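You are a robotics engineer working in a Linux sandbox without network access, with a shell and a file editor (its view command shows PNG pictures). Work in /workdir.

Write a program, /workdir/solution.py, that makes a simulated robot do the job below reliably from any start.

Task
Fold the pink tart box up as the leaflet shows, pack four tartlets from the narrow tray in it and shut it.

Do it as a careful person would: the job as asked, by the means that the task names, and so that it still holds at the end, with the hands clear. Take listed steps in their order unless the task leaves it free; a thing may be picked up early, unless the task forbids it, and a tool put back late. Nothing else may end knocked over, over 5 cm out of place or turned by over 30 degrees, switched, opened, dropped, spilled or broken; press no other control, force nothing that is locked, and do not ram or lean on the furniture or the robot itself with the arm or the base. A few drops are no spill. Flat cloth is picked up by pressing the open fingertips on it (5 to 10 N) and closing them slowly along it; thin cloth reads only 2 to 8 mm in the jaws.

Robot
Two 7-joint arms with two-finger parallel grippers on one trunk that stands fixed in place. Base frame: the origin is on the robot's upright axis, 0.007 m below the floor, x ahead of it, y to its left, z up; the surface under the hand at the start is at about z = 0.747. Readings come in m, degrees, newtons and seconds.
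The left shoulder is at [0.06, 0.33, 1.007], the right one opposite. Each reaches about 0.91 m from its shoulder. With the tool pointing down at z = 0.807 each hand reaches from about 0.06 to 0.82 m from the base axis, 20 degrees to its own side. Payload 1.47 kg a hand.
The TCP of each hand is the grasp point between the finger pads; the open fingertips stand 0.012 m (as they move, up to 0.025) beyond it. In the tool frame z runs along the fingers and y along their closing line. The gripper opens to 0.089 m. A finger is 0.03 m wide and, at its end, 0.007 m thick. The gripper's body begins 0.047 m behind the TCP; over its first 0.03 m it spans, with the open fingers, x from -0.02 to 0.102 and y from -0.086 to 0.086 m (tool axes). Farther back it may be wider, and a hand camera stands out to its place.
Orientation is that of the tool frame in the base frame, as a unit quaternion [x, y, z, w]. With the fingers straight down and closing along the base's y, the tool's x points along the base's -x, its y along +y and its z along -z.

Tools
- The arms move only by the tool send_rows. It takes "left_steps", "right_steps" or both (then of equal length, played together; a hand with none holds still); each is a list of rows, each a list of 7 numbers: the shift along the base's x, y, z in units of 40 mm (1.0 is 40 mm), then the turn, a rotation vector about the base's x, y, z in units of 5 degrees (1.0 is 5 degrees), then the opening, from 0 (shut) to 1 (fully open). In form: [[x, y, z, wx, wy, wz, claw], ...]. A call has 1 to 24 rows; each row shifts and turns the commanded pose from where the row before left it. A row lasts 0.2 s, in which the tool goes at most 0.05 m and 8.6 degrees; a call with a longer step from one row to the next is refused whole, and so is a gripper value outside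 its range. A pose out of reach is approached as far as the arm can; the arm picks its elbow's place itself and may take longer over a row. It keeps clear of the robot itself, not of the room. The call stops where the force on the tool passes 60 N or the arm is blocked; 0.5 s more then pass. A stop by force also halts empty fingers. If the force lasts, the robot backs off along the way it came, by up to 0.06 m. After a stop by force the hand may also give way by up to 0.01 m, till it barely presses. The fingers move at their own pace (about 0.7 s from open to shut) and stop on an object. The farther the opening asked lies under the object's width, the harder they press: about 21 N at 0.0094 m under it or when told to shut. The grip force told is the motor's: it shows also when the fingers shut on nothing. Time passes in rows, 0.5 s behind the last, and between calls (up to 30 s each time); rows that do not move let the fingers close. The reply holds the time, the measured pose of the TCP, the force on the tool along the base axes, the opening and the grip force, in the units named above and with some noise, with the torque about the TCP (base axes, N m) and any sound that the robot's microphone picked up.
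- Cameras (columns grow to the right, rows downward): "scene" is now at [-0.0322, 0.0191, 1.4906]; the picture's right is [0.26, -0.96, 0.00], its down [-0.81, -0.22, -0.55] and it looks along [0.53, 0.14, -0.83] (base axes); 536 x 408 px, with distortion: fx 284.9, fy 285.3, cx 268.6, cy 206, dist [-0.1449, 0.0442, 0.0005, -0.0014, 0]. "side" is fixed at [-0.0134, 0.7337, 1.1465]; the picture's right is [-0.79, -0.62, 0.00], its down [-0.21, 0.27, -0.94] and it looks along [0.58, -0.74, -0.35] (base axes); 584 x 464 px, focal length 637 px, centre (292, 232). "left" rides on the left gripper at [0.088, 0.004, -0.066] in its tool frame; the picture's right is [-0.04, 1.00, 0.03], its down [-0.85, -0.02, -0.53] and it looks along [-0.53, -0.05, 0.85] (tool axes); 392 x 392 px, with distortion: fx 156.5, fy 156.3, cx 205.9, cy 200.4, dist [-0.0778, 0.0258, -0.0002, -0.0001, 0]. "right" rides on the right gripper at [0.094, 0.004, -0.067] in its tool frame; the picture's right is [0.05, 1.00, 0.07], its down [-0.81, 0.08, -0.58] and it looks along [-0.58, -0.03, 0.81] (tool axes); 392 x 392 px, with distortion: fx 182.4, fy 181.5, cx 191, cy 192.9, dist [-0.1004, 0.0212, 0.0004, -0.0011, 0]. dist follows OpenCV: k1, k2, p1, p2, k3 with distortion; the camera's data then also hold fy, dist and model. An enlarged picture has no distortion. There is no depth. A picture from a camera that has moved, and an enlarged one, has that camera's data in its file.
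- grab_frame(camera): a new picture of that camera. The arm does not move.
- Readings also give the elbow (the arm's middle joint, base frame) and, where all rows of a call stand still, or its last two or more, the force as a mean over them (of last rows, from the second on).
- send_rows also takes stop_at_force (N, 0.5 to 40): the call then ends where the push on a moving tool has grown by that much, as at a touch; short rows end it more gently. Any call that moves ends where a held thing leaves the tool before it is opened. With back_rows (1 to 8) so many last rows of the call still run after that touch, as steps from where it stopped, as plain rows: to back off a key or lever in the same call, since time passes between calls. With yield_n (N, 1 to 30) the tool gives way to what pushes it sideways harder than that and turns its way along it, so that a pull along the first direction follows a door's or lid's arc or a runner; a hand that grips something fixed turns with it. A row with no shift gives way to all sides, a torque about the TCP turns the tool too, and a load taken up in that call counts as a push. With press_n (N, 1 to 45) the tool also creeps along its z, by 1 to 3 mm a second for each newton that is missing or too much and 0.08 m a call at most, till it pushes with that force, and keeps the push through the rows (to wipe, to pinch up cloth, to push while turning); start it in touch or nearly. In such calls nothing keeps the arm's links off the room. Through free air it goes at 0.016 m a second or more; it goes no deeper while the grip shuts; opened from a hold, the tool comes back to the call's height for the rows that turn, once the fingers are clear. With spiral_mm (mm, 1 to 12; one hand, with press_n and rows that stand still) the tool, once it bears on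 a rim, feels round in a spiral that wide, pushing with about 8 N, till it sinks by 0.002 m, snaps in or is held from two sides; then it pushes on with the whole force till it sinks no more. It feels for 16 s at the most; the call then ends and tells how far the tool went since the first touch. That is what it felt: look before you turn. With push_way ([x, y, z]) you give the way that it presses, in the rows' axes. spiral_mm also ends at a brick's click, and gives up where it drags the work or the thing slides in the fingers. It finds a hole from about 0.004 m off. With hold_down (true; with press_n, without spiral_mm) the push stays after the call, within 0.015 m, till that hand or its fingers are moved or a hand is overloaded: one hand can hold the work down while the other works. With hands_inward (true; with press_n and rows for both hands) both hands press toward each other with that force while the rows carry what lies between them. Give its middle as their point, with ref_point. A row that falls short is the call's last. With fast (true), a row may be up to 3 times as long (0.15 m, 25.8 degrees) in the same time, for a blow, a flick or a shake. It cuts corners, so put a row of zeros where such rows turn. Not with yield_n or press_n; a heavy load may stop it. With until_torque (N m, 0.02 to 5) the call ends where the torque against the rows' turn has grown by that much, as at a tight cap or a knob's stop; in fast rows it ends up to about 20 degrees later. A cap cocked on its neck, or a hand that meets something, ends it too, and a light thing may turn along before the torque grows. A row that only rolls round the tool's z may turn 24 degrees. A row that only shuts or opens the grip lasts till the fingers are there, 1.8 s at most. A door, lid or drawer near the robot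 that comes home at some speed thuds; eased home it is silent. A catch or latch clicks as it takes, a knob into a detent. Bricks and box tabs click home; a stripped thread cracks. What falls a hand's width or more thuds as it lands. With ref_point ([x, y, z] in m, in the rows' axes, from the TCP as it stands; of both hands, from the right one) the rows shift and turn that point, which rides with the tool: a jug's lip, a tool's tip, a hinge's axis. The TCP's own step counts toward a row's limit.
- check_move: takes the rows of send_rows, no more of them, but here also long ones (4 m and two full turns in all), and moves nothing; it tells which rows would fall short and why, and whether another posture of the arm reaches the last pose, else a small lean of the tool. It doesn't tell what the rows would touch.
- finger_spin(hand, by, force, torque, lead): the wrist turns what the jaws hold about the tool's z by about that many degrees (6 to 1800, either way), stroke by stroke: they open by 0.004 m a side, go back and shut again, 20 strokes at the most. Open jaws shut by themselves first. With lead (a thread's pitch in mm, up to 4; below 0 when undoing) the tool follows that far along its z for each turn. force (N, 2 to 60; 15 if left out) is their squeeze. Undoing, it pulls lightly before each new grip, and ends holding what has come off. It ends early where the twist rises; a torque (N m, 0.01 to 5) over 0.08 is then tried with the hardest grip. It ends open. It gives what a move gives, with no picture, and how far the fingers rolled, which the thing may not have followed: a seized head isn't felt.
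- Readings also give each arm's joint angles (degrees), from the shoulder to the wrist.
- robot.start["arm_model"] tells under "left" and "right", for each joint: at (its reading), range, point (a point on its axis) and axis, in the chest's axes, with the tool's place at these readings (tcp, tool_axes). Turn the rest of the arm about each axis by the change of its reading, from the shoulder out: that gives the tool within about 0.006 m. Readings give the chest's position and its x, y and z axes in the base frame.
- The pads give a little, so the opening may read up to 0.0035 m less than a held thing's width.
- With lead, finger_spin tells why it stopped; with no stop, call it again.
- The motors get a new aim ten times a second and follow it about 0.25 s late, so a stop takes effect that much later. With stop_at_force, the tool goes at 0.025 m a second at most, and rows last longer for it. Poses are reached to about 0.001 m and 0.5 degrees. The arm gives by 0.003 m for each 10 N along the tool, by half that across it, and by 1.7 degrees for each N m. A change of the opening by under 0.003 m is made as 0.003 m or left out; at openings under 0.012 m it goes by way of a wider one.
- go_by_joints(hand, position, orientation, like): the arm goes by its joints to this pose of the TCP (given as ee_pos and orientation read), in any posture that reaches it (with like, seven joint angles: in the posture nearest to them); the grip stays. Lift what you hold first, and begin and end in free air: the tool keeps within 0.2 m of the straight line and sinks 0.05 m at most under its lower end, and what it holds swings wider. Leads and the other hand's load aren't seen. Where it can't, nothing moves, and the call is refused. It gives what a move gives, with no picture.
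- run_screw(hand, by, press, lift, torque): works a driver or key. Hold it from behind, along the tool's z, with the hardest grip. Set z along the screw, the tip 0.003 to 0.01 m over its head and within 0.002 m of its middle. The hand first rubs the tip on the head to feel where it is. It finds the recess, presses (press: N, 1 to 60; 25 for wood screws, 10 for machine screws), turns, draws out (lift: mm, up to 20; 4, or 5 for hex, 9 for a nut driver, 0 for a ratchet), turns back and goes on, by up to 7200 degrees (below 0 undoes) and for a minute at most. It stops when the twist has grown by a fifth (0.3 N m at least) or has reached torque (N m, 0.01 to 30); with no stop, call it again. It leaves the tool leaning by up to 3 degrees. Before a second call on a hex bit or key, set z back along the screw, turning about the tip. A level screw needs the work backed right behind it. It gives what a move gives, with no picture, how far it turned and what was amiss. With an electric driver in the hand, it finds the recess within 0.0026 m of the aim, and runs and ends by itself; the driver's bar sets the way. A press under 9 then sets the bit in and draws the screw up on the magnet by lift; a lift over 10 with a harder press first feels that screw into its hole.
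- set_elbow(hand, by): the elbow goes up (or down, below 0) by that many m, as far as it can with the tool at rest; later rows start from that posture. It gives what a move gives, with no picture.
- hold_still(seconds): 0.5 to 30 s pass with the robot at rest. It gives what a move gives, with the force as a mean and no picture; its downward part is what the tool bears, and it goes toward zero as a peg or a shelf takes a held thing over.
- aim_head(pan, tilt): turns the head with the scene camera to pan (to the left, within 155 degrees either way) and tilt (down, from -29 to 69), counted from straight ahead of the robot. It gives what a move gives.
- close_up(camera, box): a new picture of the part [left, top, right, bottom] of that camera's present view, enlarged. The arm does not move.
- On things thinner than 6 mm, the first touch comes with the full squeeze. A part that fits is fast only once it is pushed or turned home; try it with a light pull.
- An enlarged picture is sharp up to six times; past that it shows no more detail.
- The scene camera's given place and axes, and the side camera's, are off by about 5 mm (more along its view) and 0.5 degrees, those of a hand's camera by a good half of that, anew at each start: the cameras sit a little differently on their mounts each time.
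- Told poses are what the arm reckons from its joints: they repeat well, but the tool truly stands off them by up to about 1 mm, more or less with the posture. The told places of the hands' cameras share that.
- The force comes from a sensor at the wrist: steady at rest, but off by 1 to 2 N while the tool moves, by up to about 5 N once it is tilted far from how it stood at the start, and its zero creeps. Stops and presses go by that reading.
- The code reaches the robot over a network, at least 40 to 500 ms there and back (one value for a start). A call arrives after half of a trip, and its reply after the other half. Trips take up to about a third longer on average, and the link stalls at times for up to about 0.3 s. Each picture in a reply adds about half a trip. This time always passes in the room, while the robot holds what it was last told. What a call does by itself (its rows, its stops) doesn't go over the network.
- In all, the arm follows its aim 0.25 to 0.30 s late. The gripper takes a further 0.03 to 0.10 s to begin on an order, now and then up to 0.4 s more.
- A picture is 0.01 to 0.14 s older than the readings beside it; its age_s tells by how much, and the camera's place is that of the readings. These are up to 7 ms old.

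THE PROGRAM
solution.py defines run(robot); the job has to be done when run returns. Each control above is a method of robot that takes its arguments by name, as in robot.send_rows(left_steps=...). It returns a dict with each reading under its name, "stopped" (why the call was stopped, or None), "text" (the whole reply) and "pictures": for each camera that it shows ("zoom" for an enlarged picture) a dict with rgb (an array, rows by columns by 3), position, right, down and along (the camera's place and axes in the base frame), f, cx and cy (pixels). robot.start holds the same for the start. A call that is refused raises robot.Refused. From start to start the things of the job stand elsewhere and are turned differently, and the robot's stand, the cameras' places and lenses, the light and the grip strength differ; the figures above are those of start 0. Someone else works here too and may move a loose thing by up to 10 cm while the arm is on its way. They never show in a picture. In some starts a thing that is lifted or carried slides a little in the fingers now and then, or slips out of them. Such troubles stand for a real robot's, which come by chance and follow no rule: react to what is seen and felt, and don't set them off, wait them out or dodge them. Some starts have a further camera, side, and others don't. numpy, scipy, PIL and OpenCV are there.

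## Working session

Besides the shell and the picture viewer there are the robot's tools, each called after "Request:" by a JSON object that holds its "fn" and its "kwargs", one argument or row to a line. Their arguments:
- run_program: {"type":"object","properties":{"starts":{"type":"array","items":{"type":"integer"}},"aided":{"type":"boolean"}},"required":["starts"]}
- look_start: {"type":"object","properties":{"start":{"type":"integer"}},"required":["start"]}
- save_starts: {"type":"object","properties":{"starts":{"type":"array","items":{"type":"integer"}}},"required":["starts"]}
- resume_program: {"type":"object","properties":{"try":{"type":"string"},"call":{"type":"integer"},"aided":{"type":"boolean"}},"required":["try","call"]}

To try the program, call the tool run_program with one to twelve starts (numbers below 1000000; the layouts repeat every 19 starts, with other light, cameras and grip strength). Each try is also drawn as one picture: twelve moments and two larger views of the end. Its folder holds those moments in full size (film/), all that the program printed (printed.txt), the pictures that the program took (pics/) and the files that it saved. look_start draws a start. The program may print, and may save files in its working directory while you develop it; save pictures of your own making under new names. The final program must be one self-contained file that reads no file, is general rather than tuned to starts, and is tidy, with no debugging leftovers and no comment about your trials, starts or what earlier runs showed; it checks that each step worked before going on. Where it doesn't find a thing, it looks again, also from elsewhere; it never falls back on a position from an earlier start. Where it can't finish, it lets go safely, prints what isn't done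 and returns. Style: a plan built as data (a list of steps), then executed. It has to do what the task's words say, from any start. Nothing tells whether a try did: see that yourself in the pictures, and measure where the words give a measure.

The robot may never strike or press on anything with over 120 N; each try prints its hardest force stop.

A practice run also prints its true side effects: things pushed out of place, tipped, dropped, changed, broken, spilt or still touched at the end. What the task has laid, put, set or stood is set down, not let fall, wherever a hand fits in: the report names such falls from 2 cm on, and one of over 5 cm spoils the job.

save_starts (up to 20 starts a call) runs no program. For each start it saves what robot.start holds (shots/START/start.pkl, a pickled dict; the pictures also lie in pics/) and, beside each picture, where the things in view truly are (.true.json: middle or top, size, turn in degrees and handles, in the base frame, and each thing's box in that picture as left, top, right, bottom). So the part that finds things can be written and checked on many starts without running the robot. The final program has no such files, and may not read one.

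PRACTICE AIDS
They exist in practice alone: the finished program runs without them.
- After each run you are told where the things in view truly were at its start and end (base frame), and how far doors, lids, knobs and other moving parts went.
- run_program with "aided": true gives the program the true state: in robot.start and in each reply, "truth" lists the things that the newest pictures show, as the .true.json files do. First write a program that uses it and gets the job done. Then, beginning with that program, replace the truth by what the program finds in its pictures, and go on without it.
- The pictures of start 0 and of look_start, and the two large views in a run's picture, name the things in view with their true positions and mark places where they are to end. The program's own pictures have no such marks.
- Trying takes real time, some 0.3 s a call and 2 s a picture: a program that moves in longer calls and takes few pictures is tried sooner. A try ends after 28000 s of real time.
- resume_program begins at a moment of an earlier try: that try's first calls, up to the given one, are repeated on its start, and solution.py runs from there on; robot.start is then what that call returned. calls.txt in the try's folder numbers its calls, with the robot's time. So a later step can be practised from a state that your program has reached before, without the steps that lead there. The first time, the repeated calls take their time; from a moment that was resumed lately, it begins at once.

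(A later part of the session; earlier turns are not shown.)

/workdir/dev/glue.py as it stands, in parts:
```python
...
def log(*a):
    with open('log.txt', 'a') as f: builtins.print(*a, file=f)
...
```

Request:
{"fn": "run_program", "kwargs": {
  "starts": [20,21,22,25,26,28,32,33],
  "aided": true
}}

```text
start 20: the program ran to its end; ended at 704 s after 449 calls; force stops 1, the hardest at 60 N; side effects: party box front is still touched; party box inner is still touched; picture: runs/081_start20/film.png
truly, at the start (base frame, m): pink tart box middle [0.572, -0.136, 0.736], turned 169.0 degrees; tartlet middle [0.664, 0.092, 0.751], turned 82.0 degrees; pink tart box inside top [0.572, -0.137, 0.737], turned 169.0 degrees; tartlet middle [0.792, 0.076, 0.751], turned 159.0 degrees; tartlet middle [0.729, 0.104, 0.751], turned 52.0 degrees; tartlet middle [0.569, 0.149, 0.751], turned 33.0 degrees; seal ring middle [0.444, 0.247, 0.739], turned -107.0 degrees; pump barrel middle [0.56, 0.252, 0.761], turned -99.0 degrees; drip tray middle [0.476, 0.337, 0.744], turned -93.0 degrees; plunger spring middle [0.618, 0.214, 0.748], turned -84.0 degrees; pink tart box right side middle [0.461, -0.115, 0.736], turned to -0.0 degrees (shut 90.0, open 0.0); plunger knob middle [0.621, 0.296, 0.749], turned 115.0 degrees; pink tart box right front ear middle [0.483, -0.001, 0.736], turned to -0.0 degrees (shut 90.0, open 0.0); pink tart box right back ear middle [0.44, -0.229, 0.736], turned to 0.0 degrees (shut 90.0, open 0.0); pink tart box inner wall middle [0.604, 0.036, 0.736], turned to -0.0 degrees (shut 90.0, open 0.0); pink tart box wall top middle [0.599, 0.008, 0.736], turned to -0.0 degrees (shut 90.0, open 0.0)
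truly, at the end (base frame, m): pink tart box middle [0.481, -0.094, 0.773], turned 179.0 degrees; tartlet middle [0.664, 0.092, 0.751], turned 82.0 degrees; pink tart box inside top [0.48, -0.095, 0.774], turned 179.0 degrees; tartlet middle [0.792, 0.076, 0.751], turned 159.0 degrees; tartlet middle [0.729, 0.104, 0.751], turned 52.0 degrees; tartlet middle [0.569, 0.149, 0.751], turned 33.0 degrees; pink tart box left front ear middle [0.528, -0.008, 0.819], turned to 89.5 degrees (shut 90.0, open 0.0); pink tart box right front ear middle [0.418, -0.006, 0.786], turned to 89.5 degrees (shut 90.0, open 0.0); pink tart box wall top middle [0.465, -0.006, 0.829], turned to 52.5 degrees (shut 90.0, open 0.0); pink tart box inner wall middle [0.47, -0.023, 0.81], turned to 91.7 degrees (shut 90.0, open 0.0); pink tart box front wall middle [0.473, -0.004, 0.802], turned to 87.8 degrees (shut 90.0, open 0.0); pink tart box right side middle [0.39, -0.093, 0.773], turned to 88.4 degrees (shut 90.0, open 0.0); pink tart box left side middle [0.556, -0.096, 0.825], turned to 88.4 degrees (shut 90.0, open 0.0); pink tart box right back ear middle [0.417, -0.182, 0.779], turned to 86.8 degrees (shut 90.0, open 0.0); pink tart box left back ear middle [0.528, -0.186, 0.813], turned to 83.1 degrees (shut 90.0, open 0.0); pink tart box back wall middle [0.48, -0.21, 0.77], turned to 1.6 degrees (shut 90.0, open 0.0)
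truly, parts that move: pink tart box right side turns from 90 (shut) to 0 (open) degrees: -0 at the start, -0 to 149.1 on the way, 88.4 at the end; pink tart box right front ear turns from 90 (shut) to 0 (open) degrees: -0 at the start, -27.2 to 150.9 on the way, 89.5 at the end; pink tart box right back ear turns from 90 (shut) to 0 (open) degrees: 0 at the start, -27.1 to 151.5 on the way, 86.8 at the end; pink tart box inner wall turns from 90 (shut) to 0 (open) degrees: -0 at the start, -0 to 125.5 on the way, 91.7 at the end; pink tart box wall top turns from 90 (shut) to 0 (open) degrees: -0 at the start, -2.5 to 77.4 on the way, 52.5 at the end; pink tart box front wall turns from 90 (shut) to 0 (open) degrees: -0 at the start, -0.1 to 90.5 on the way, 87.8 at the end; pink tart box back wall turns from 90 (shut) to 0 (open) degrees: -0 at the start, -2.6 to 1.7 on the way, 1.6 at the end; pink tart box right lid wing turns from 90 (shut) to 0 (open) degrees: 0 at the start, 0 to 0.3 on the way, 0.3 at the end

start 21: the program ran to its end; ended at 620 s after 452 calls; force stops 1, the hardest at 70 N; side effects: none; picture: runs/081_start21/film.png
truly, at the start (base frame, m): pink tart box middle [0.516, -0.158, 0.734], turned 163.0 degrees; tartlet middle [0.7, 0.127, 0.748], turned -165.0 degrees; pink tart box inside top [0.516, -0.159, 0.735], turned 163.0 degrees; tartlet middle [0.578, 0.19, 0.748], turned 14.0 degrees; tartlet middle [0.778, 0.099, 0.748], turned 109.0 degrees; tartlet middle [0.63, 0.149, 0.748], turned 11.0 degrees; pink tart box right side middle [0.408, -0.124, 0.734], turned to -0.0 degrees (shut 90.0, open 0.0); seal ring middle [0.504, 0.264, 0.737], turned -70.0 degrees; pink tart box right front ear middle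 [0.443, -0.013, 0.734], turned to -0.0 degrees (shut 90.0, open 0.0); pink tart box right back ear middle [0.375, -0.235, 0.734], turned to 0.0 degrees (shut 90.0, open 0.0); pump barrel middle [0.591, 0.317, 0.758], turned -117.0 degrees; pink tart box front wall middle [0.551, -0.046, 0.734], turned to -0.0 degrees (shut 90.0, open 0.0); pink tart box wall top middle [0.56, -0.018, 0.734], turned to -0.0 degrees (shut 90.0, open 0.0); pink tart box back wall middle [0.482, -0.269, 0.734], turned to -0.0 degrees (shut 90.0, open 0.0); drip tray middle [0.533, 0.419, 0.742], turned -154.0 degrees; pink tart box inner wall middle [0.568, 0.01, 0.734], turned to -0.0 degrees (shut 90.0, open 0.0)
truly, at the end (base frame, m): pink tart box middle [0.445, 0.414, 0.741], turned -146.0 degrees; tartlet middle [0.691, 0.149, 0.748], turned -171.0 degrees; pink tart box inside top [0.446, 0.414, 0.743], turned -146.0 degrees; tartlet middle [0.573, 0.188, 0.748], turned 14.0 degrees; tartlet middle [0.773, 0.098, 0.748], turned 109.0 degrees; tartlet middle [0.625, 0.147, 0.748], turned 11.0 degrees; pink tart box inner wall middle [0.375, 0.501, 0.775], turned to 75.2 degrees (shut 90.0, open 0.0); pink tart box wall top middle [0.368, 0.521, 0.757], turned to 30.6 degrees (shut 90.0, open 0.0); pink tart box right side middle [0.366, 0.367, 0.743], turned to 83.7 degrees (shut 90.0, open 0.0); pink tart box right front ear middle [0.343, 0.458, 0.736], turned to 85.7 degrees (shut 90.0, open 0.0); pink tart box left front ear middle [0.438, 0.523, 0.767], turned to 85.1 degrees (shut 90.0, open 0.0); pink tart box front wall middle [0.384, 0.505, 0.739], turned to 49.2 degrees (shut 90.0, open 0.0); pink tart box left side middle [0.507, 0.464, 0.79], turned to 83.8 degrees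 (shut 90.0, open 0.0); pink tart box left back ear middle [0.53, 0.372, 0.804], turned to 82.2 degrees (shut 90.0, open 0.0); pink tart box right back ear middle [0.425, 0.27, 0.767], turned to 0.9 degrees (shut 90.0, open 0.0); pink tart box back wall middle [0.505, 0.317, 0.764], turned to -2.8 degrees (shut 90.0, open 0.0)
truly, parts that move: pink tart box right side turns from 90 (shut) to 0 (open) degrees: -0 at the start, -0 to 150.3 on the way, 83.7 at the end; pink tart box right front ear turns from 90 (shut) to 0 (open) degrees: -0 at the start, -27.7 to 151.7 on the way, 85.7 at the end; pink tart box right back ear turns from 90 (shut) to 0 (open) degrees: 0 at the start, -27.7 to 8.4 on the way, 0.9 at the end; pink tart box front wall turns from 90 (shut) to 0 (open) degrees: -0 at the start, -0 to 90.5 on the way, 49.2 at the end; pink tart box wall top turns from 90 (shut) to 0 (open) degrees: -0 at the start, -0 to 60.4 on the way, 30.6 at the end; pink tart box back wall turns from 90 (shut) to 0 (open) degrees: -0 at the start, -3.4 to 1.9 on the way, -2.8 at the end; pink tart box inner wall turns from 90 (shut) to 0 (open) degrees: -0 at the start, -0 to 126.4 on the way, 75.2 at the end; pink tart box right lid wing turns from 90 (shut) to 0 (open) degrees: 0 at the start, 0 to 1.4 on the way, 1 at the end

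start 22: the program ran to its end; ended at 590 s after 407 calls; force stops 0; side effects: none; picture: runs/081_start22/film.png
truly, at the start (base frame, m): pink tart box middle [0.45, -0.176, 0.737], turned 158.0 degrees; tartlet middle [0.648, 0.056, 0.751], turned -130.0 degrees; pink tart box inside top [0.449, -0.177, 0.738], turned 158.0 degrees; tartlet middle [0.401, 0.098, 0.751], turned 19.0 degrees; tartlet middle [0.553, 0.078, 0.751], turned 49.0 degrees; tartlet middle [0.467, 0.099, 0.751], turned 12.0 degrees; pump barrel middle [0.399, 0.244, 0.762], turned -97.0 degrees; plunger spring middle [0.476, 0.223, 0.749], turned -88.0 degrees; pink tart box front wall middle [0.494, -0.067, 0.737], turned to -0.0 degrees (shut 90.0, open 0.0); pink tart box left side middle [0.554, -0.218, 0.737], turned to -0.0 degrees (shut 90.0, open 0.0); pump plunger middle [0.544, 0.263, 0.796], turned -84.0 degrees; pink tart box wall top middle [0.505, -0.04, 0.737], turned to -0.0 degrees (shut 90.0, open 0.0); pink tart box right side middle [0.345, -0.133, 0.737], turned to -0.0 degrees (shut 90.0, open 0.0); plunger knob middle [0.465, 0.282, 0.749], turned 96.0 degrees; pink tart box left front ear middle [0.598, -0.11, 0.737], turned to -0.0 degrees (shut 90.0, open 0.0); pink tart box back wall middle [0.406, -0.284, 0.737], turned to -0.0 degrees (shut 90.0, open 0.0)
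truly, at the end (base frame, m): pink tart box middle [0.444, -0.214, 0.737], turned -164.0 degrees; tartlet middle [0.648, 0.056, 0.751], turned -130.0 degrees; pink tart box inside top [0.444, -0.215, 0.738], turned -164.0 degrees; tartlet middle [0.401, 0.098, 0.751], turned 19.0 degrees; tartlet middle [0.553, 0.078, 0.751], turned 49.0 degrees; tartlet middle [0.467, 0.099, 0.751], turned 12.0 degrees; pink tart box left back ear middle [0.526, -0.283, 0.766], turned to 85.5 degrees (shut 90.0, open 0.0); pink tart box right side middle [0.359, -0.238, 0.764], turned to 84.4 degrees (shut 90.0, open 0.0); pink tart box back wall middle [0.476, -0.326, 0.737], turned to -0.0 degrees (shut 90.0, open 0.0); pink tart box right back ear middle [0.391, -0.35, 0.764], turned to 1.8 degrees (shut 90.0, open 0.0); pink tart box left side middle [0.529, -0.19, 0.764], turned to 84.2 degrees (shut 90.0, open 0.0); pink tart box inner wall middle [0.417, -0.118, 0.794], turned to 73.9 degrees (shut 90.0, open 0.0); pink tart box right front ear middle [0.362, -0.145, 0.766], turned to 86.6 degrees (shut 90.0, open 0.0); pink tart box left front ear middle [0.477, -0.111, 0.766], turned to 84.5 degrees (shut 90.0, open 0.0); pink tart box front wall middle [0.415, -0.111, 0.758], turned to 51.3 degrees (shut 90.0, open 0.0); pink tart box wall top middle [0.41, -0.095, 0.781], turned to 32.3 degrees (shut 90.0, open 0.0)
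truly, parts that move: pink tart box front wall turns from 90 (shut) to 0 (open) degrees: -0 at the start, -0.1 to 90.5 on the way, 51.3 at the end; pink tart box left side turns from 90 (shut) to 0 (open) degrees: -0 at the start, -0 to 149.9 on the way, 84.2 at the end; pink tart box wall top turns from 90 (shut) to 0 (open) degrees: -0 at the start, -2.2 to 64 on the way, 32.3 at the end; pink tart box right side turns from 90 (shut) to 0 (open) degrees: -0 at the start, -0 to 150.2 on the way, 84.4 at the end; pink tart box left front ear turns from 90 (shut) to 0 (open) degrees: -0 at the start, -27.7 to 145.2 on the way, 84.5 at the end; pink tart box back wall turns from 90 (shut) to 0 (open) degrees: -0 at the start, -2.8 to 1.7 on the way, -0 at the end; pink tart box inner wall turns from 90 (shut) to 0 (open) degrees: -0 at the start, -0.1 to 126.8 on the way, 73.9 at the end; pink tart box right front ear turns from 90 (shut) to 0 (open) degrees: -0 at the start, -27.7 to 151.1 on the way, 86.6 at the end

start 25: the program ran to its end; ended at 1322 s after 783 calls; force stops 0; side effects: party tart was dropped, not set down; tartlet was let fall 7 cm into its place; picture: runs/081_start25/film.png
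truly, at the start (base frame, m): pink tart box middle [0.347, -0.263, 0.746], turned -180.0 degrees; tartlet middle [0.305, 0.009, 0.76], turned 19.0 degrees; pink tart box inside top [0.347, -0.264, 0.747], turned -180.0 degrees; tartlet middle [0.363, 0.063, 0.76], turned 79.0 degrees; tartlet middle [0.53, 0.103, 0.76], turned 53.0 degrees; tartlet middle [0.461, 0.053, 0.76], turned -78.0 degrees; tart box leaflet middle [0.716, -0.154, 0.878], turned -90.0 degrees; pink tart box left side middle [0.46, -0.263, 0.746], turned to -0.0 degrees (shut 90.0, open 0.0); pink tart box left back ear middle [0.459, -0.379, 0.746], turned to 0.0 degrees (shut 90.0, open 0.0); narrow tray middle [0.415, 0.059, 0.749], turned -75.0 degrees; pink tart box left front ear middle [0.459, -0.146, 0.746], turned to -0.0 degrees (shut 90.0, open 0.0); plunger spring middle [0.386, 0.225, 0.758], turned -139.0 degrees; pump plunger middle [0.501, 0.317, 0.805], turned -65.0 degrees; pump barrel middle [0.358, 0.284, 0.771], turned -95.0 degrees; pink tart box back wall middle [0.347, -0.379, 0.746], turned to -0.0 degrees (shut 90.0, open 0.0); pink tart box left lid wing middle [0.451, -0.496, 0.746], turned to 0.0 degrees (shut 90.0, open 0.0)
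truly, at the end (base frame, m): pink tart box middle [0.484, -0.205, 0.746], turned -178.0 degrees; tartlet middle [0.525, -0.241, 0.758], turned 1.0 degrees; pink tart box inside top [0.484, -0.206, 0.747], turned -178.0 degrees; tartlet middle [0.365, 0.071, 0.781], turned -20.0 degrees; tartlet middle [0.52, -0.164, 0.758], turned -4.0 degrees; tartlet middle [0.363, 0.063, 0.76], turned 79.0 degrees; pink tart box right lid wing middle [0.41, -0.403, 0.844], turned to 91.7 degrees (shut 90.0, open 0.0); pink tart box lid flap middle [0.495, -0.477, 0.9], turned to 54.1 degrees (shut 90.0, open 0.0); pink tart box lid middle [0.492, -0.41, 0.824], turned to 10.0 degrees (shut 90.0, open 0.0); drip tray middle [0.288, 0.386, 0.754], turned -31.0 degrees; pink tart box right back ear middle [0.398, -0.324, 0.773], turned to -9.4 degrees (shut 90.0, open 0.0); plunger knob middle [0.383, 0.352, 0.759], turned 128.0 degrees; pump barrel middle [0.358, 0.284, 0.771], turned -95.0 degrees; pump nozzle middle [0.478, 0.367, 0.774], turned -65.0 degrees; custard pump stand middle [0.43, 0.542, 0.783], turned -119.0 degrees; pink tart box left lid wing middle [0.574, -0.397, 0.844], turned to 92.0 degrees (shut 90.0, open 0.0)
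truly, parts that move: pink tart box left side turns from 90 (shut) to 0 (open) degrees: -0 at the start, -0 to 148.6 on the way, 89 at the end; pink tart box left back ear turns from 90 (shut) to 0 (open) degrees: 0 at the start, -25.5 to 147.6 on the way, 85.2 at the end; pink tart box left front ear turns from 90 (shut) to 0 (open) degrees: -0 at the start, -25.5 to 147.4 on the way, 89.6 at the end; pink tart box back wall turns from 90 (shut) to 0 (open) degrees: -0 at the start, -2.5 to 82.5 on the way, 27.7 at the end; pink tart box left lid wing turns from 90 (shut) to 0 (open) degrees: 0 at the start, 0 to 162.7 on the way, 92 at the end; pink tart box front wall turns from 90 (shut) to 0 (open) degrees: -0 at the start, -0 to 90.5 on the way, 89.5 at the end; pink tart box wall top turns from 90 (shut) to 0 (open) degrees: -0 at the start, -2.8 to 89.1 on the way, 86.7 at the end; pink tart box inner wall turns from 90 (shut) to 0 (open) degrees: -0 at the start, -0 to 125.4 on the way, 92.5 at the end

start 26: the program ran to its end; ended at 1278 s after 716 calls; force stops 0; side effects: none; picture: runs/081_start26/film.png
truly, at the start (base frame, m): pink tart box middle [0.547, 0.029, 0.742], turned -159.0 degrees; tartlet middle [0.427, 0.247, 0.757], turned 86.0 degrees; pink tart box inside top [0.547, 0.028, 0.743], turned -159.0 degrees; tartlet middle [0.507, 0.272, 0.757], turned 102.0 degrees; tartlet middle [0.686, 0.292, 0.757], turned -66.0 degrees; tartlet middle [0.6, 0.298, 0.757], turned 44.0 degrees; pink tart box right side middle [0.442, -0.012, 0.742], turned to -0.0 degrees (shut 90.0, open 0.0); pink tart box back wall middle [0.59, -0.079, 0.742], turned to -0.0 degrees (shut 90.0, open 0.0); pink tart box right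 back ear middle [0.484, -0.12, 0.742], turned to 0.0 degrees (shut 90.0, open 0.0); pink tart box left side middle [0.652, 0.071, 0.742], turned to 0.0 degrees (shut 90.0, open 0.0); pink tart box front wall middle [0.504, 0.138, 0.742], turned to -0.0 degrees (shut 90.0, open 0.0); pink tart box right front ear middle [0.399, 0.097, 0.742], turned to -0.0 degrees (shut 90.0, open 0.0); pink tart box left back ear middle [0.694, -0.037, 0.742], turned to 0.0 degrees (shut 90.0, open 0.0); pink tart box wall top middle [0.493, 0.165, 0.742], turned to -0.0 degrees (shut 90.0, open 0.0); pink tart box left front ear middle [0.609, 0.179, 0.742], turned to 0.0 degrees (shut 90.0, open 0.0); pink tart box inner wall middle [0.483, 0.192, 0.742], turned to -0.0 degrees (shut 90.0, open 0.0)
truly, at the end (base frame, m): pink tart box middle [0.505, -0.026, 0.742], turned -177.0 degrees; tartlet middle [0.538, -0.05, 0.754], turned -84.0 degrees; pink tart box inside top [0.505, -0.027, 0.743], turned -177.0 degrees; tartlet middle [0.536, 0.011, 0.754], turned 104.0 degrees; tartlet middle [0.469, -0.064, 0.754], turned 144.0 degrees; tartlet middle [0.466, 0.01, 0.754], turned 37.0 degrees; pink tart box lid middle [0.506, -0.041, 0.805], turned to 95.7 degrees (shut 90.0, open 0.0); pink tart box back wall middle [0.509, -0.121, 0.769], turned to 77.8 degrees (shut 90.0, open 0.0); pink tart box left lid wing middle [0.579, -0.032, 0.786], turned to 115.9 degrees (shut 90.0, open 0.0); pink tart box right lid wing middle [0.424, -0.039, 0.784], turned to 93.0 degrees (shut 90.0, open 0.0); pink tart box left back ear middle [0.59, -0.081, 0.769], turned to 172.0 degrees (shut 90.0, open 0.0); pink tart box right back ear middle [0.414, -0.144, 0.769], turned to -20.7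 degrees (shut 90.0, open 0.0); pink tart box right side middle [0.419, -0.03, 0.769], turned to 89.1 degrees (shut 90.0, open 0.0); pink tart box wall top middle [0.501, 0.061, 0.797], turned to 88.2 degrees (shut 90.0, open 0.0); pink tart box left side middle [0.592, -0.022, 0.769], turned to 89.0 degrees (shut 90.0, open 0.0); pink tart box lid flap middle [0.502, 0.05, 0.793], turned to 80.6 degrees (shut 90.0, open 0.0)
truly, parts that move: pink tart box right side turns from 90 (shut) to 0 (open) degrees: -0 at the start, -0 to 150.3 on the way, 89.1 at the end; pink tart box back wall turns from 90 (shut) to 0 (open) degrees: -0 at the start, -2.9 to 82.3 on the way, 77.8 at the end; pink tart box right back ear turns from 90 (shut) to 0 (open) degrees: 0 at the start, -27.7 to 10.4 on the way, -20.7 at the end; pink tart box left side turns from 90 (shut) to 0 (open) degrees: 0 at the start, 0 to 149.3 on the way, 89 at the end; pink tart box front wall turns from 90 (shut) to 0 (open) degrees: -0 at the start, -0.3 to 90.7 on the way, 89.5 at the end; pink tart box right front ear turns from 90 (shut) to 0 (open) degrees: -0 at the start, -27.7 to 150.2 on the way, 89.6 at the end; pink tart box left back ear turns from 90 (shut) to 0 (open) degrees: 0 at the start, -27.7 to 172 on the way, 172 at the end; pink tart box wall top turns from 90 (shut) to 0 (open) degrees: -0 at the start, -2.6 to 89.9 on the way, 88.2 at the end

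start 28: the program ran to its end; ended at 587 s after 395 calls; force stops 0; side effects: none; picture: runs/081_start28/film.png
truly, at the start (base frame, m): pink tart box middle [0.417, -0.219, 0.743], turned 168.0 degrees; tartlet middle [0.627, 0.046, 0.757], turned -89.0 degrees; pink tart box inside top [0.417, -0.22, 0.744], turned 168.0 degrees; tartlet middle [0.546, 0.079, 0.757], turned 10.0 degrees; tartlet middle [0.473, 0.093, 0.757], turned -27.0 degrees; tartlet middle [0.391, 0.089, 0.757], turned 175.0 degrees; pump barrel middle [0.461, 0.181, 0.766], turned -62.0 degrees; plunger spring middle [0.538, 0.164, 0.754], turned -137.0 degrees; seal ring middle [0.375, 0.219, 0.746], turned -144.0 degrees; narrow tray middle [0.518, 0.066, 0.746], turned -109.0 degrees; plunger knob middle [0.545, 0.242, 0.754], turned 45.0 degrees; pink tart box right side middle [0.306, -0.196, 0.743], turned to -0.0 degrees (shut 90.0, open 0.0); pink tart box front wall middle [0.44, -0.105, 0.743], turned to -0.0 degrees (shut 90.0, open 0.0); pink tart box left side middle [0.528, -0.242, 0.743], turned to -0.0 degrees (shut 90.0, open 0.0); pink tart box back wall middle [0.393, -0.333, 0.743], turned to -0.0 degrees (shut 90.0, open 0.0); pink tart box wall top middle [0.446, -0.076, 0.743], turned to -0.0 degrees (shut 90.0, open 0.0)
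truly, at the end (base frame, m): pink tart box middle [0.491, -0.145, 0.743], turned -162.0 degrees; tartlet middle [0.627, 0.046, 0.757], turned -89.0 degrees; pink tart box inside top [0.492, -0.147, 0.744], turned -162.0 degrees; tartlet middle [0.546, 0.079, 0.757], turned 10.0 degrees; tartlet middle [0.473, 0.093, 0.757], turned -27.0 degrees; tartlet middle [0.391, 0.089, 0.757], turned 175.0 degrees; pink tart box right front ear middle [0.409, -0.081, 0.77], turned to 89.6 degrees (shut 90.0, open 0.0); pink tart box wall top middle [0.464, -0.062, 0.798], turned to 73.7 degrees (shut 90.0, open 0.0); pink tart box left front ear middle [0.518, -0.045, 0.77], turned to 89.6 degrees (shut 90.0, open 0.0); pink tart box inner wall middle [0.465, -0.065, 0.772], turned to 105.3 degrees (shut 90.0, open 0.0); pink tart box front wall middle [0.463, -0.06, 0.77], turned to 89.7 degrees (shut 90.0, open 0.0); pink tart box right side middle [0.409, -0.173, 0.77], turned to 88.9 degrees (shut 90.0, open 0.0); pink tart box left side middle [0.573, -0.118, 0.77], turned to 88.9 degrees (shut 90.0, open 0.0); narrow tray middle [0.518, 0.066, 0.746], turned -109.0 degrees; pink tart box left back ear middle [0.574, -0.213, 0.77], turned to 84.6 degrees (shut 90.0, open 0.0); pink tart box right back ear middle [0.446, -0.283, 0.77], turned to 1.8 degrees (shut 90.0, open 0.0)
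truly, parts that move: pink tart box right side turns from 90 (shut) to 0 (open) degrees: -0 at the start, -0 to 150.8 on the way, 88.9 at the end; pink tart box front wall turns from 90 (shut) to 0 (open) degrees: -0 at the start, -0.1 to 90.5 on the way, 89.7 at the end; pink tart box left side turns from 90 (shut) to 0 (open) degrees: -0 at the start, -0 to 149 on the way, 88.9 at the end; pink tart box back wall turns from 90 (shut) to 0 (open) degrees: -0 at the start, -3.1 to 1.7 on the way, 0.1 at the end; pink tart box wall top turns from 90 (shut) to 0 (open) degrees: -0 at the start, -2.7 to 79.4 on the way, 73.7 at the end; pink tart box inner wall turns from 90 (shut) to 0 (open) degrees: -0 at the start, -0 to 124.9 on the way, 105.3 at the end; pink tart box right front ear turns from 90 (shut) to 0 (open) degrees: -0 at the start, -29.7 to 152.6 on the way, 89.6 at the end; pink tart box left front ear turns from 90 (shut) to 0 (open) degrees: -0 at the start, -26.8 to 147.6 on the way, 89.6 at the end

start 32: the program ran to its end; ended at 935 s after 643 calls; force stops 0; side effects: none; picture: runs/081_start32/film.png
truly, at the start (base frame, m): pink tart box middle [0.511, -0.254, 0.744], turned 138.0 degrees; tartlet middle [0.507, 0.191, 0.758], turned 43.0 degrees; pink tart box inside top [0.51, -0.255, 0.745], turned 138.0 degrees; tartlet middle [0.435, 0.196, 0.758], turned -133.0 degrees; tartlet middle [0.584, 0.191, 0.758], turned 52.0 degrees; tartlet middle [0.344, 0.195, 0.758], turned 10.0 degrees; narrow tray middle [0.469, 0.18, 0.747], turned 90.0 degrees; pump barrel middle [0.412, 0.308, 0.768], turned -81.0 degrees; plunger spring middle [0.467, 0.293, 0.756], turned -47.0 degrees; pink tart box right side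 middle [0.427, -0.179, 0.744], turned to -0.0 degrees (shut 90.0, open 0.0); pink tart box right front ear middle [0.505, -0.092, 0.744], turned to -0.0 degrees (shut 90.0, open 0.0); plunger knob middle [0.462, 0.38, 0.756], turned 56.0 degrees; pump plunger middle [0.559, 0.369, 0.801], turned -104.0 degrees; seal ring middle [0.348, 0.357, 0.747], turned -44.0 degrees; pink tart box right back ear middle [0.349, -0.265, 0.744], turned to 0.0 degrees (shut 90.0, open 0.0); pink tart box front wall middle [0.589, -0.168, 0.744], turned to -0.0 degrees (shut 90.0, open 0.0)
truly, at the end (base frame, m): pink tart box middle [0.478, -0.05, 0.744], turned -178.0 degrees; tartlet middle [0.513, -0.082, 0.756], turned 40.0 degrees; pink tart box inside top [0.478, -0.051, 0.745], turned -178.0 degrees; tartlet middle [0.511, -0.015, 0.756], turned 81.0 degrees; tartlet middle [0.442, -0.086, 0.756], turned -75.0 degrees; tartlet middle [0.442, -0.015, 0.756], turned -40.0 degrees; pink tart box lid middle [0.478, -0.055, 0.796], turned to 93.3 degrees (shut 90.0, open 0.0); pink tart box back wall middle [0.481, -0.14, 0.771], turned to 88.2 degrees (shut 90.0, open 0.0); pink tart box right back ear middle [0.423, -0.139, 0.771], turned to 89.5 degrees (shut 90.0, open 0.0); pink tart box left back ear middle [0.538, -0.135, 0.771], turned to 89.6 degrees (shut 90.0, open 0.0); pink tart box right lid wing middle [0.396, -0.055, 0.774], turned to 91.2 degrees (shut 90.0, open 0.0); pink tart box left lid wing middle [0.56, -0.049, 0.774], turned to 91.6 degrees (shut 90.0, open 0.0); pink tart box right side middle [0.391, -0.053, 0.771], turned to 89.4 degrees (shut 90.0, open 0.0); pink tart box left side middle [0.564, -0.047, 0.771], turned to 89.4 degrees (shut 90.0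, open 0.0); pink tart box wall top middle [0.474, 0.038, 0.798], turned to 87.4 degrees (shut 90.0, open 0.0); pink tart box front wall middle [0.474, 0.04, 0.771], turned to 89.5 degrees (shut 90.0, open 0.0)
truly, parts that move: pink tart box right side turns from 90 (shut) to 0 (open) degrees: -0 at the start, -0 to 149.7 on the way, 89.4 at the end; pink tart box right front ear turns from 90 (shut) to 0 (open) degrees: -0 at the start, -27.7 to 149.2 on the way, 89.6 at the end; pink tart box right back ear turns from 90 (shut) to 0 (open) degrees: 0 at the start, -27.7 to 151.5 on the way, 89.5 at the end; pink tart box front wall turns from 90 (shut) to 0 (open) degrees: -0 at the start, -0.1 to 90.9 on the way, 89.5 at the end; pink tart box wall top turns from 90 (shut) to 0 (open) degrees: -0 at the start, -2.8 to 90.7 on the way, 87.4 at the end; pink tart box inner wall turns from 90 (shut) to 0 (open) degrees: -0 at the start, -0 to 125.8 on the way, 91.8 at the end; pink tart box back wall turns from 90 (shut) to 0 (open) degrees: -0 at the start, -9 to 90.4 on the way, 88.2 at the end; pink tart box right lid wing turns from 90 (shut) to 0 (open) degrees: 0 at the start, 0 to 163.3 on the way, 91.2 at the end

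start 33: the program ran to its end; ended at 620 s after 443 calls; force stops 1, the hardest at 71 N; side effects: party box flap is still touched; picture: runs/081_start33/film.png
truly, at the start (base frame, m): pink tart box middle [0.508, -0.249, 0.749], turned -175.0 degrees; tartlet middle [0.574, 0.067, 0.763], turned -80.0 degrees; pink tart box inside top [0.508, -0.251, 0.75], turned -175.0 degrees; tartlet middle [0.754, 0.022, 0.763], turned -7.0 degrees; tartlet middle [0.474, 0.08, 0.763], turned 70.0 degrees; tartlet middle [0.647, 0.027, 0.763], turned 102.0 degrees; pink tart box right side middle [0.395, -0.259, 0.749], turned to -0.0 degrees (shut 90.0, open 0.0); pump barrel middle [0.45, 0.177, 0.774], turned -131.0 degrees; pink tart box right front ear middle [0.385, -0.143, 0.749], turned to -0.0 degrees (shut 90.0, open 0.0); pink tart box front wall middle [0.498, -0.133, 0.749], turned to -0.0 degrees (shut 90.0, open 0.0); pink tart box wall top middle [0.495, -0.104, 0.749], turned to -0.0 degrees (shut 90.0, open 0.0); seal ring middle [0.384, 0.182, 0.752], turned -128.0 degrees; plunger spring middle [0.547, 0.191, 0.761], turned -79.0 degrees; pink tart box right back ear middle [0.405, -0.374, 0.749], turned to 0.0 degrees (shut 90.0, open 0.0); pink tart box inner wall middle [0.493, -0.075, 0.749], turned to -0.0 degrees (shut 90.0, open 0.0); pink tart box back wall middle [0.517, -0.366, 0.749], turned to -0.0 degrees (shut 90.0, open 0.0)
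truly, at the end (base frame, m): pink tart box middle [0.485, -0.09, 0.778], turned -179.0 degrees; tartlet middle [0.574, 0.067, 0.763], turned -80.0 degrees; pink tart box inside top [0.485, -0.091, 0.779], turned -179.0 degrees; tartlet middle [0.754, 0.022, 0.763], turned -7.0 degrees; tartlet middle [0.474, 0.08, 0.763], turned 70.0 degrees; tartlet middle [0.647, 0.027, 0.763], turned 102.0 degrees; pink tart box lid flap middle [0.49, -0.31, 0.995], turned to 40.8 degrees (shut 90.0, open 0.0); pink tart box lid middle [0.489, -0.27, 0.899], turned to 39.0 degrees (shut 90.0, open 0.0); pink tart box right lid wing middle [0.385, -0.276, 0.901], turned to -3.5 degrees (shut 90.0, open 0.0); pink tart box left lid wing middle [0.593, -0.269, 0.902], turned to 0.2 degrees (shut 90.0, open 0.0); pink tart box right back ear middle [0.402, -0.194, 0.84], turned to 2.0 degrees (shut 90.0, open 0.0); pink tart box back wall middle [0.487, -0.201, 0.816], turned to 1.7 degrees (shut 90.0, open 0.0); pink tart box left back ear middle [0.546, -0.173, 0.835], turned to 68.7 degrees (shut 90.0, open 0.0); pink tart box right side middle [0.398, -0.084, 0.804], turned to 89.1 degrees (shut 90.0, open 0.0); pink tart box left side middle [0.571, -0.08, 0.804], turned to 89.2 degrees (shut 90.0, open 0.0); tart box leaflet middle [0.767, -0.29, 0.881], turned -80.0 degrees
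truly, parts that move: pink tart box right side turns from 90 (shut) to 0 (open) degrees: -0 at the start, -0 to 149.6 on the way, 89.1 at the end; pink tart box right front ear turns from 90 (shut) to 0 (open) degrees: -0 at the start, -27.7 to 150.1 on the way, 89.9 at the end; pink tart box front wall turns from 90 (shut) to 0 (open) degrees: -0 at the start, -0 to 90.5 on the way, 89.6 at the end; pink tart box wall top turns from 90 (shut) to 0 (open) degrees: -0 at the start, -2.7 to 88.3 on the way, 81.4 at the end; pink tart box right back ear turns from 90 (shut) to 0 (open) degrees: 0 at the start, -27.7 to 2.1 on the way, 2 at the end; pink tart box inner wall turns from 90 (shut) to 0 (open) degrees: -0 at the start, -0 to 125.4 on the way, 97.8 at the end; pink tart box back wall turns from 90 (shut) to 0 (open) degrees: -0 at the start, -3.3 to 1.7 on the way, 1.7 at the end; pink tart box left front ear turns from 90 (shut) to 0 (open) degrees: -0 at the start, -27.1 to 146.9 on the way, 89.6 at the end
```

```bash
cd /workdir; cat > sum.sh <<'E'
N=${1:-$(ls -d runs/* | tail -1 | cut -c6-8)}
for r in $(ls -dv runs/${N}_start*); do echo "#### ${r#runs/}: $(grep -o '== .*' $r/log.txt | tail -1 | sed -E 's/  +/ /g' | cut -c1-100)"; grep -oE '(TROUBLE|REFUSED|Error).*' $r/log.txt | cut -c1-150 | uniq -c | cut -c6-; done
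E
bash sum.sh
```

```text
#### 081_start20: == 9 lock the inner wall over the ears False t=704 real=1616 call=449 [ 476.9 -106.5 736.7] 184.3 ns
 1 TROUBLE turn in the near back ear: not yet as it should be
 3 TROUBLE lock the inner wall over the ears: the tabs did not click
 1 TROUBLE lock the inner wall over the ears: the left hand stopped in row 2 (right hand): the force on the tool passed its limit at 60 N (the readings a
 1 TROUBLE lock the inner wall over the ears: the tabs did not click
#### 081_start21: == 9 lock the inner wall over the ears False t=619 real=1407 call=452 [563.6 245.6 733.6] 28.0 ns=88
 1 TROUBLE peel the near side: the left hand does not feel the card
 3 TROUBLE lock the inner wall over the ears: the tabs did not click
 1 TROUBLE lock the inner wall over the ears: the left hand stopped (left hand): the force on the tool passed its limit at 70 N (the readings are from af
 1 TROUBLE lock the inner wall over the ears: the box does not look as it should
#### 081_start22: == 9 lock the inner wall over the ears False t=589 real=1410 call=407 [ 442.2 -212.3 736.8] 196.2 ns
 1 TROUBLE lock the inner wall over the ears: the tabs did not click
 1 TROUBLE lock the inner wall over the ears: the box has been moved
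 2 TROUBLE lock the inner wall over the ears: the tabs did not click
 1 TROUBLE lock the inner wall over the ears: the box has been moved
#### 081_start25: == 18 pack tartlet 3 False t=1305 real=2602 call=783 [ 483.7 -203.7 746.6] 182.8 ns=89 fs=89 nfe=90 
 1 TROUBLE raise the front wall: not yet as it should be
 3 TROUBLE lock the inner wall over the ears: the tabs did not click
 1 TROUBLE pack tartlet 1: the left hand stopped in row 1 (left hand): the held thing left the tool; the commanded pose is now the measured one
 2 TROUBLE pack tartlet 2: the tartlet is not where it should be
 5 TROUBLE pack tartlet 3: no further tartlet is to be seen
#### 081_start26: == 20 shut the lid True t=1276 real=2489 call=716 [502.2 -23.5 742.1] 182.5 ns=89 fs=89 nfe=90 nbe=9
 1 TROUBLE lock the inner wall over the ears: the tabs did not click
 1 TROUBLE pack tartlet 2: the left hand found nothing to grip
 1 TROUBLE pack tartlet 2: the left hand stopped in row 24 (left hand): the held thing left the tool; the commanded pose is now the measured one
 1 TROUBLE pack tartlet 3: the left hand found nothing to grip
#### 081_start28: == 9 lock the inner wall over the ears False t=587 real=1358 call=395 [ 490.1 -145.7 743. ] 198.6 ns
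 1 TROUBLE lock the inner wall over the ears: the tabs did not click
 1 TROUBLE lock the inner wall over the ears: the box has been moved
 1 TROUBLE lock the inner wall over the ears: the tabs did not click
 1 TROUBLE lock the inner wall over the ears: the box has been moved
 1 TROUBLE lock the inner wall over the ears: the tabs did not click
#### 081_start32: == 20 shut the lid True t=934 real=2001 call=643 [476.1 -53.1 744.6] 182.4 ns=89 fs=89 nfe=90 nbe=90
 2 TROUBLE turn in the near back ear: not yet as it should be
#### 081_start33: == 11 raise the back wall and the lid False t=619 real=1417 call=443 [507.5 -97.2 750.1] 200.0 ns=89
 1 TROUBLE lock the inner wall over the ears: the tabs did not click
 2 TROUBLE lock the inner wall over the ears: the left hand stopped in row 4 (left hand): the arm was blocked (hand on the other arm); the commanded pose
 1 TROUBLE raise the back wall and the lid: the right hand stopped in row 14 (left hand): the force on the tool passed its limit at 71 N (the readings ar
 4 TROUBLE raise the back wall and the lid: the box does not look as it should
```

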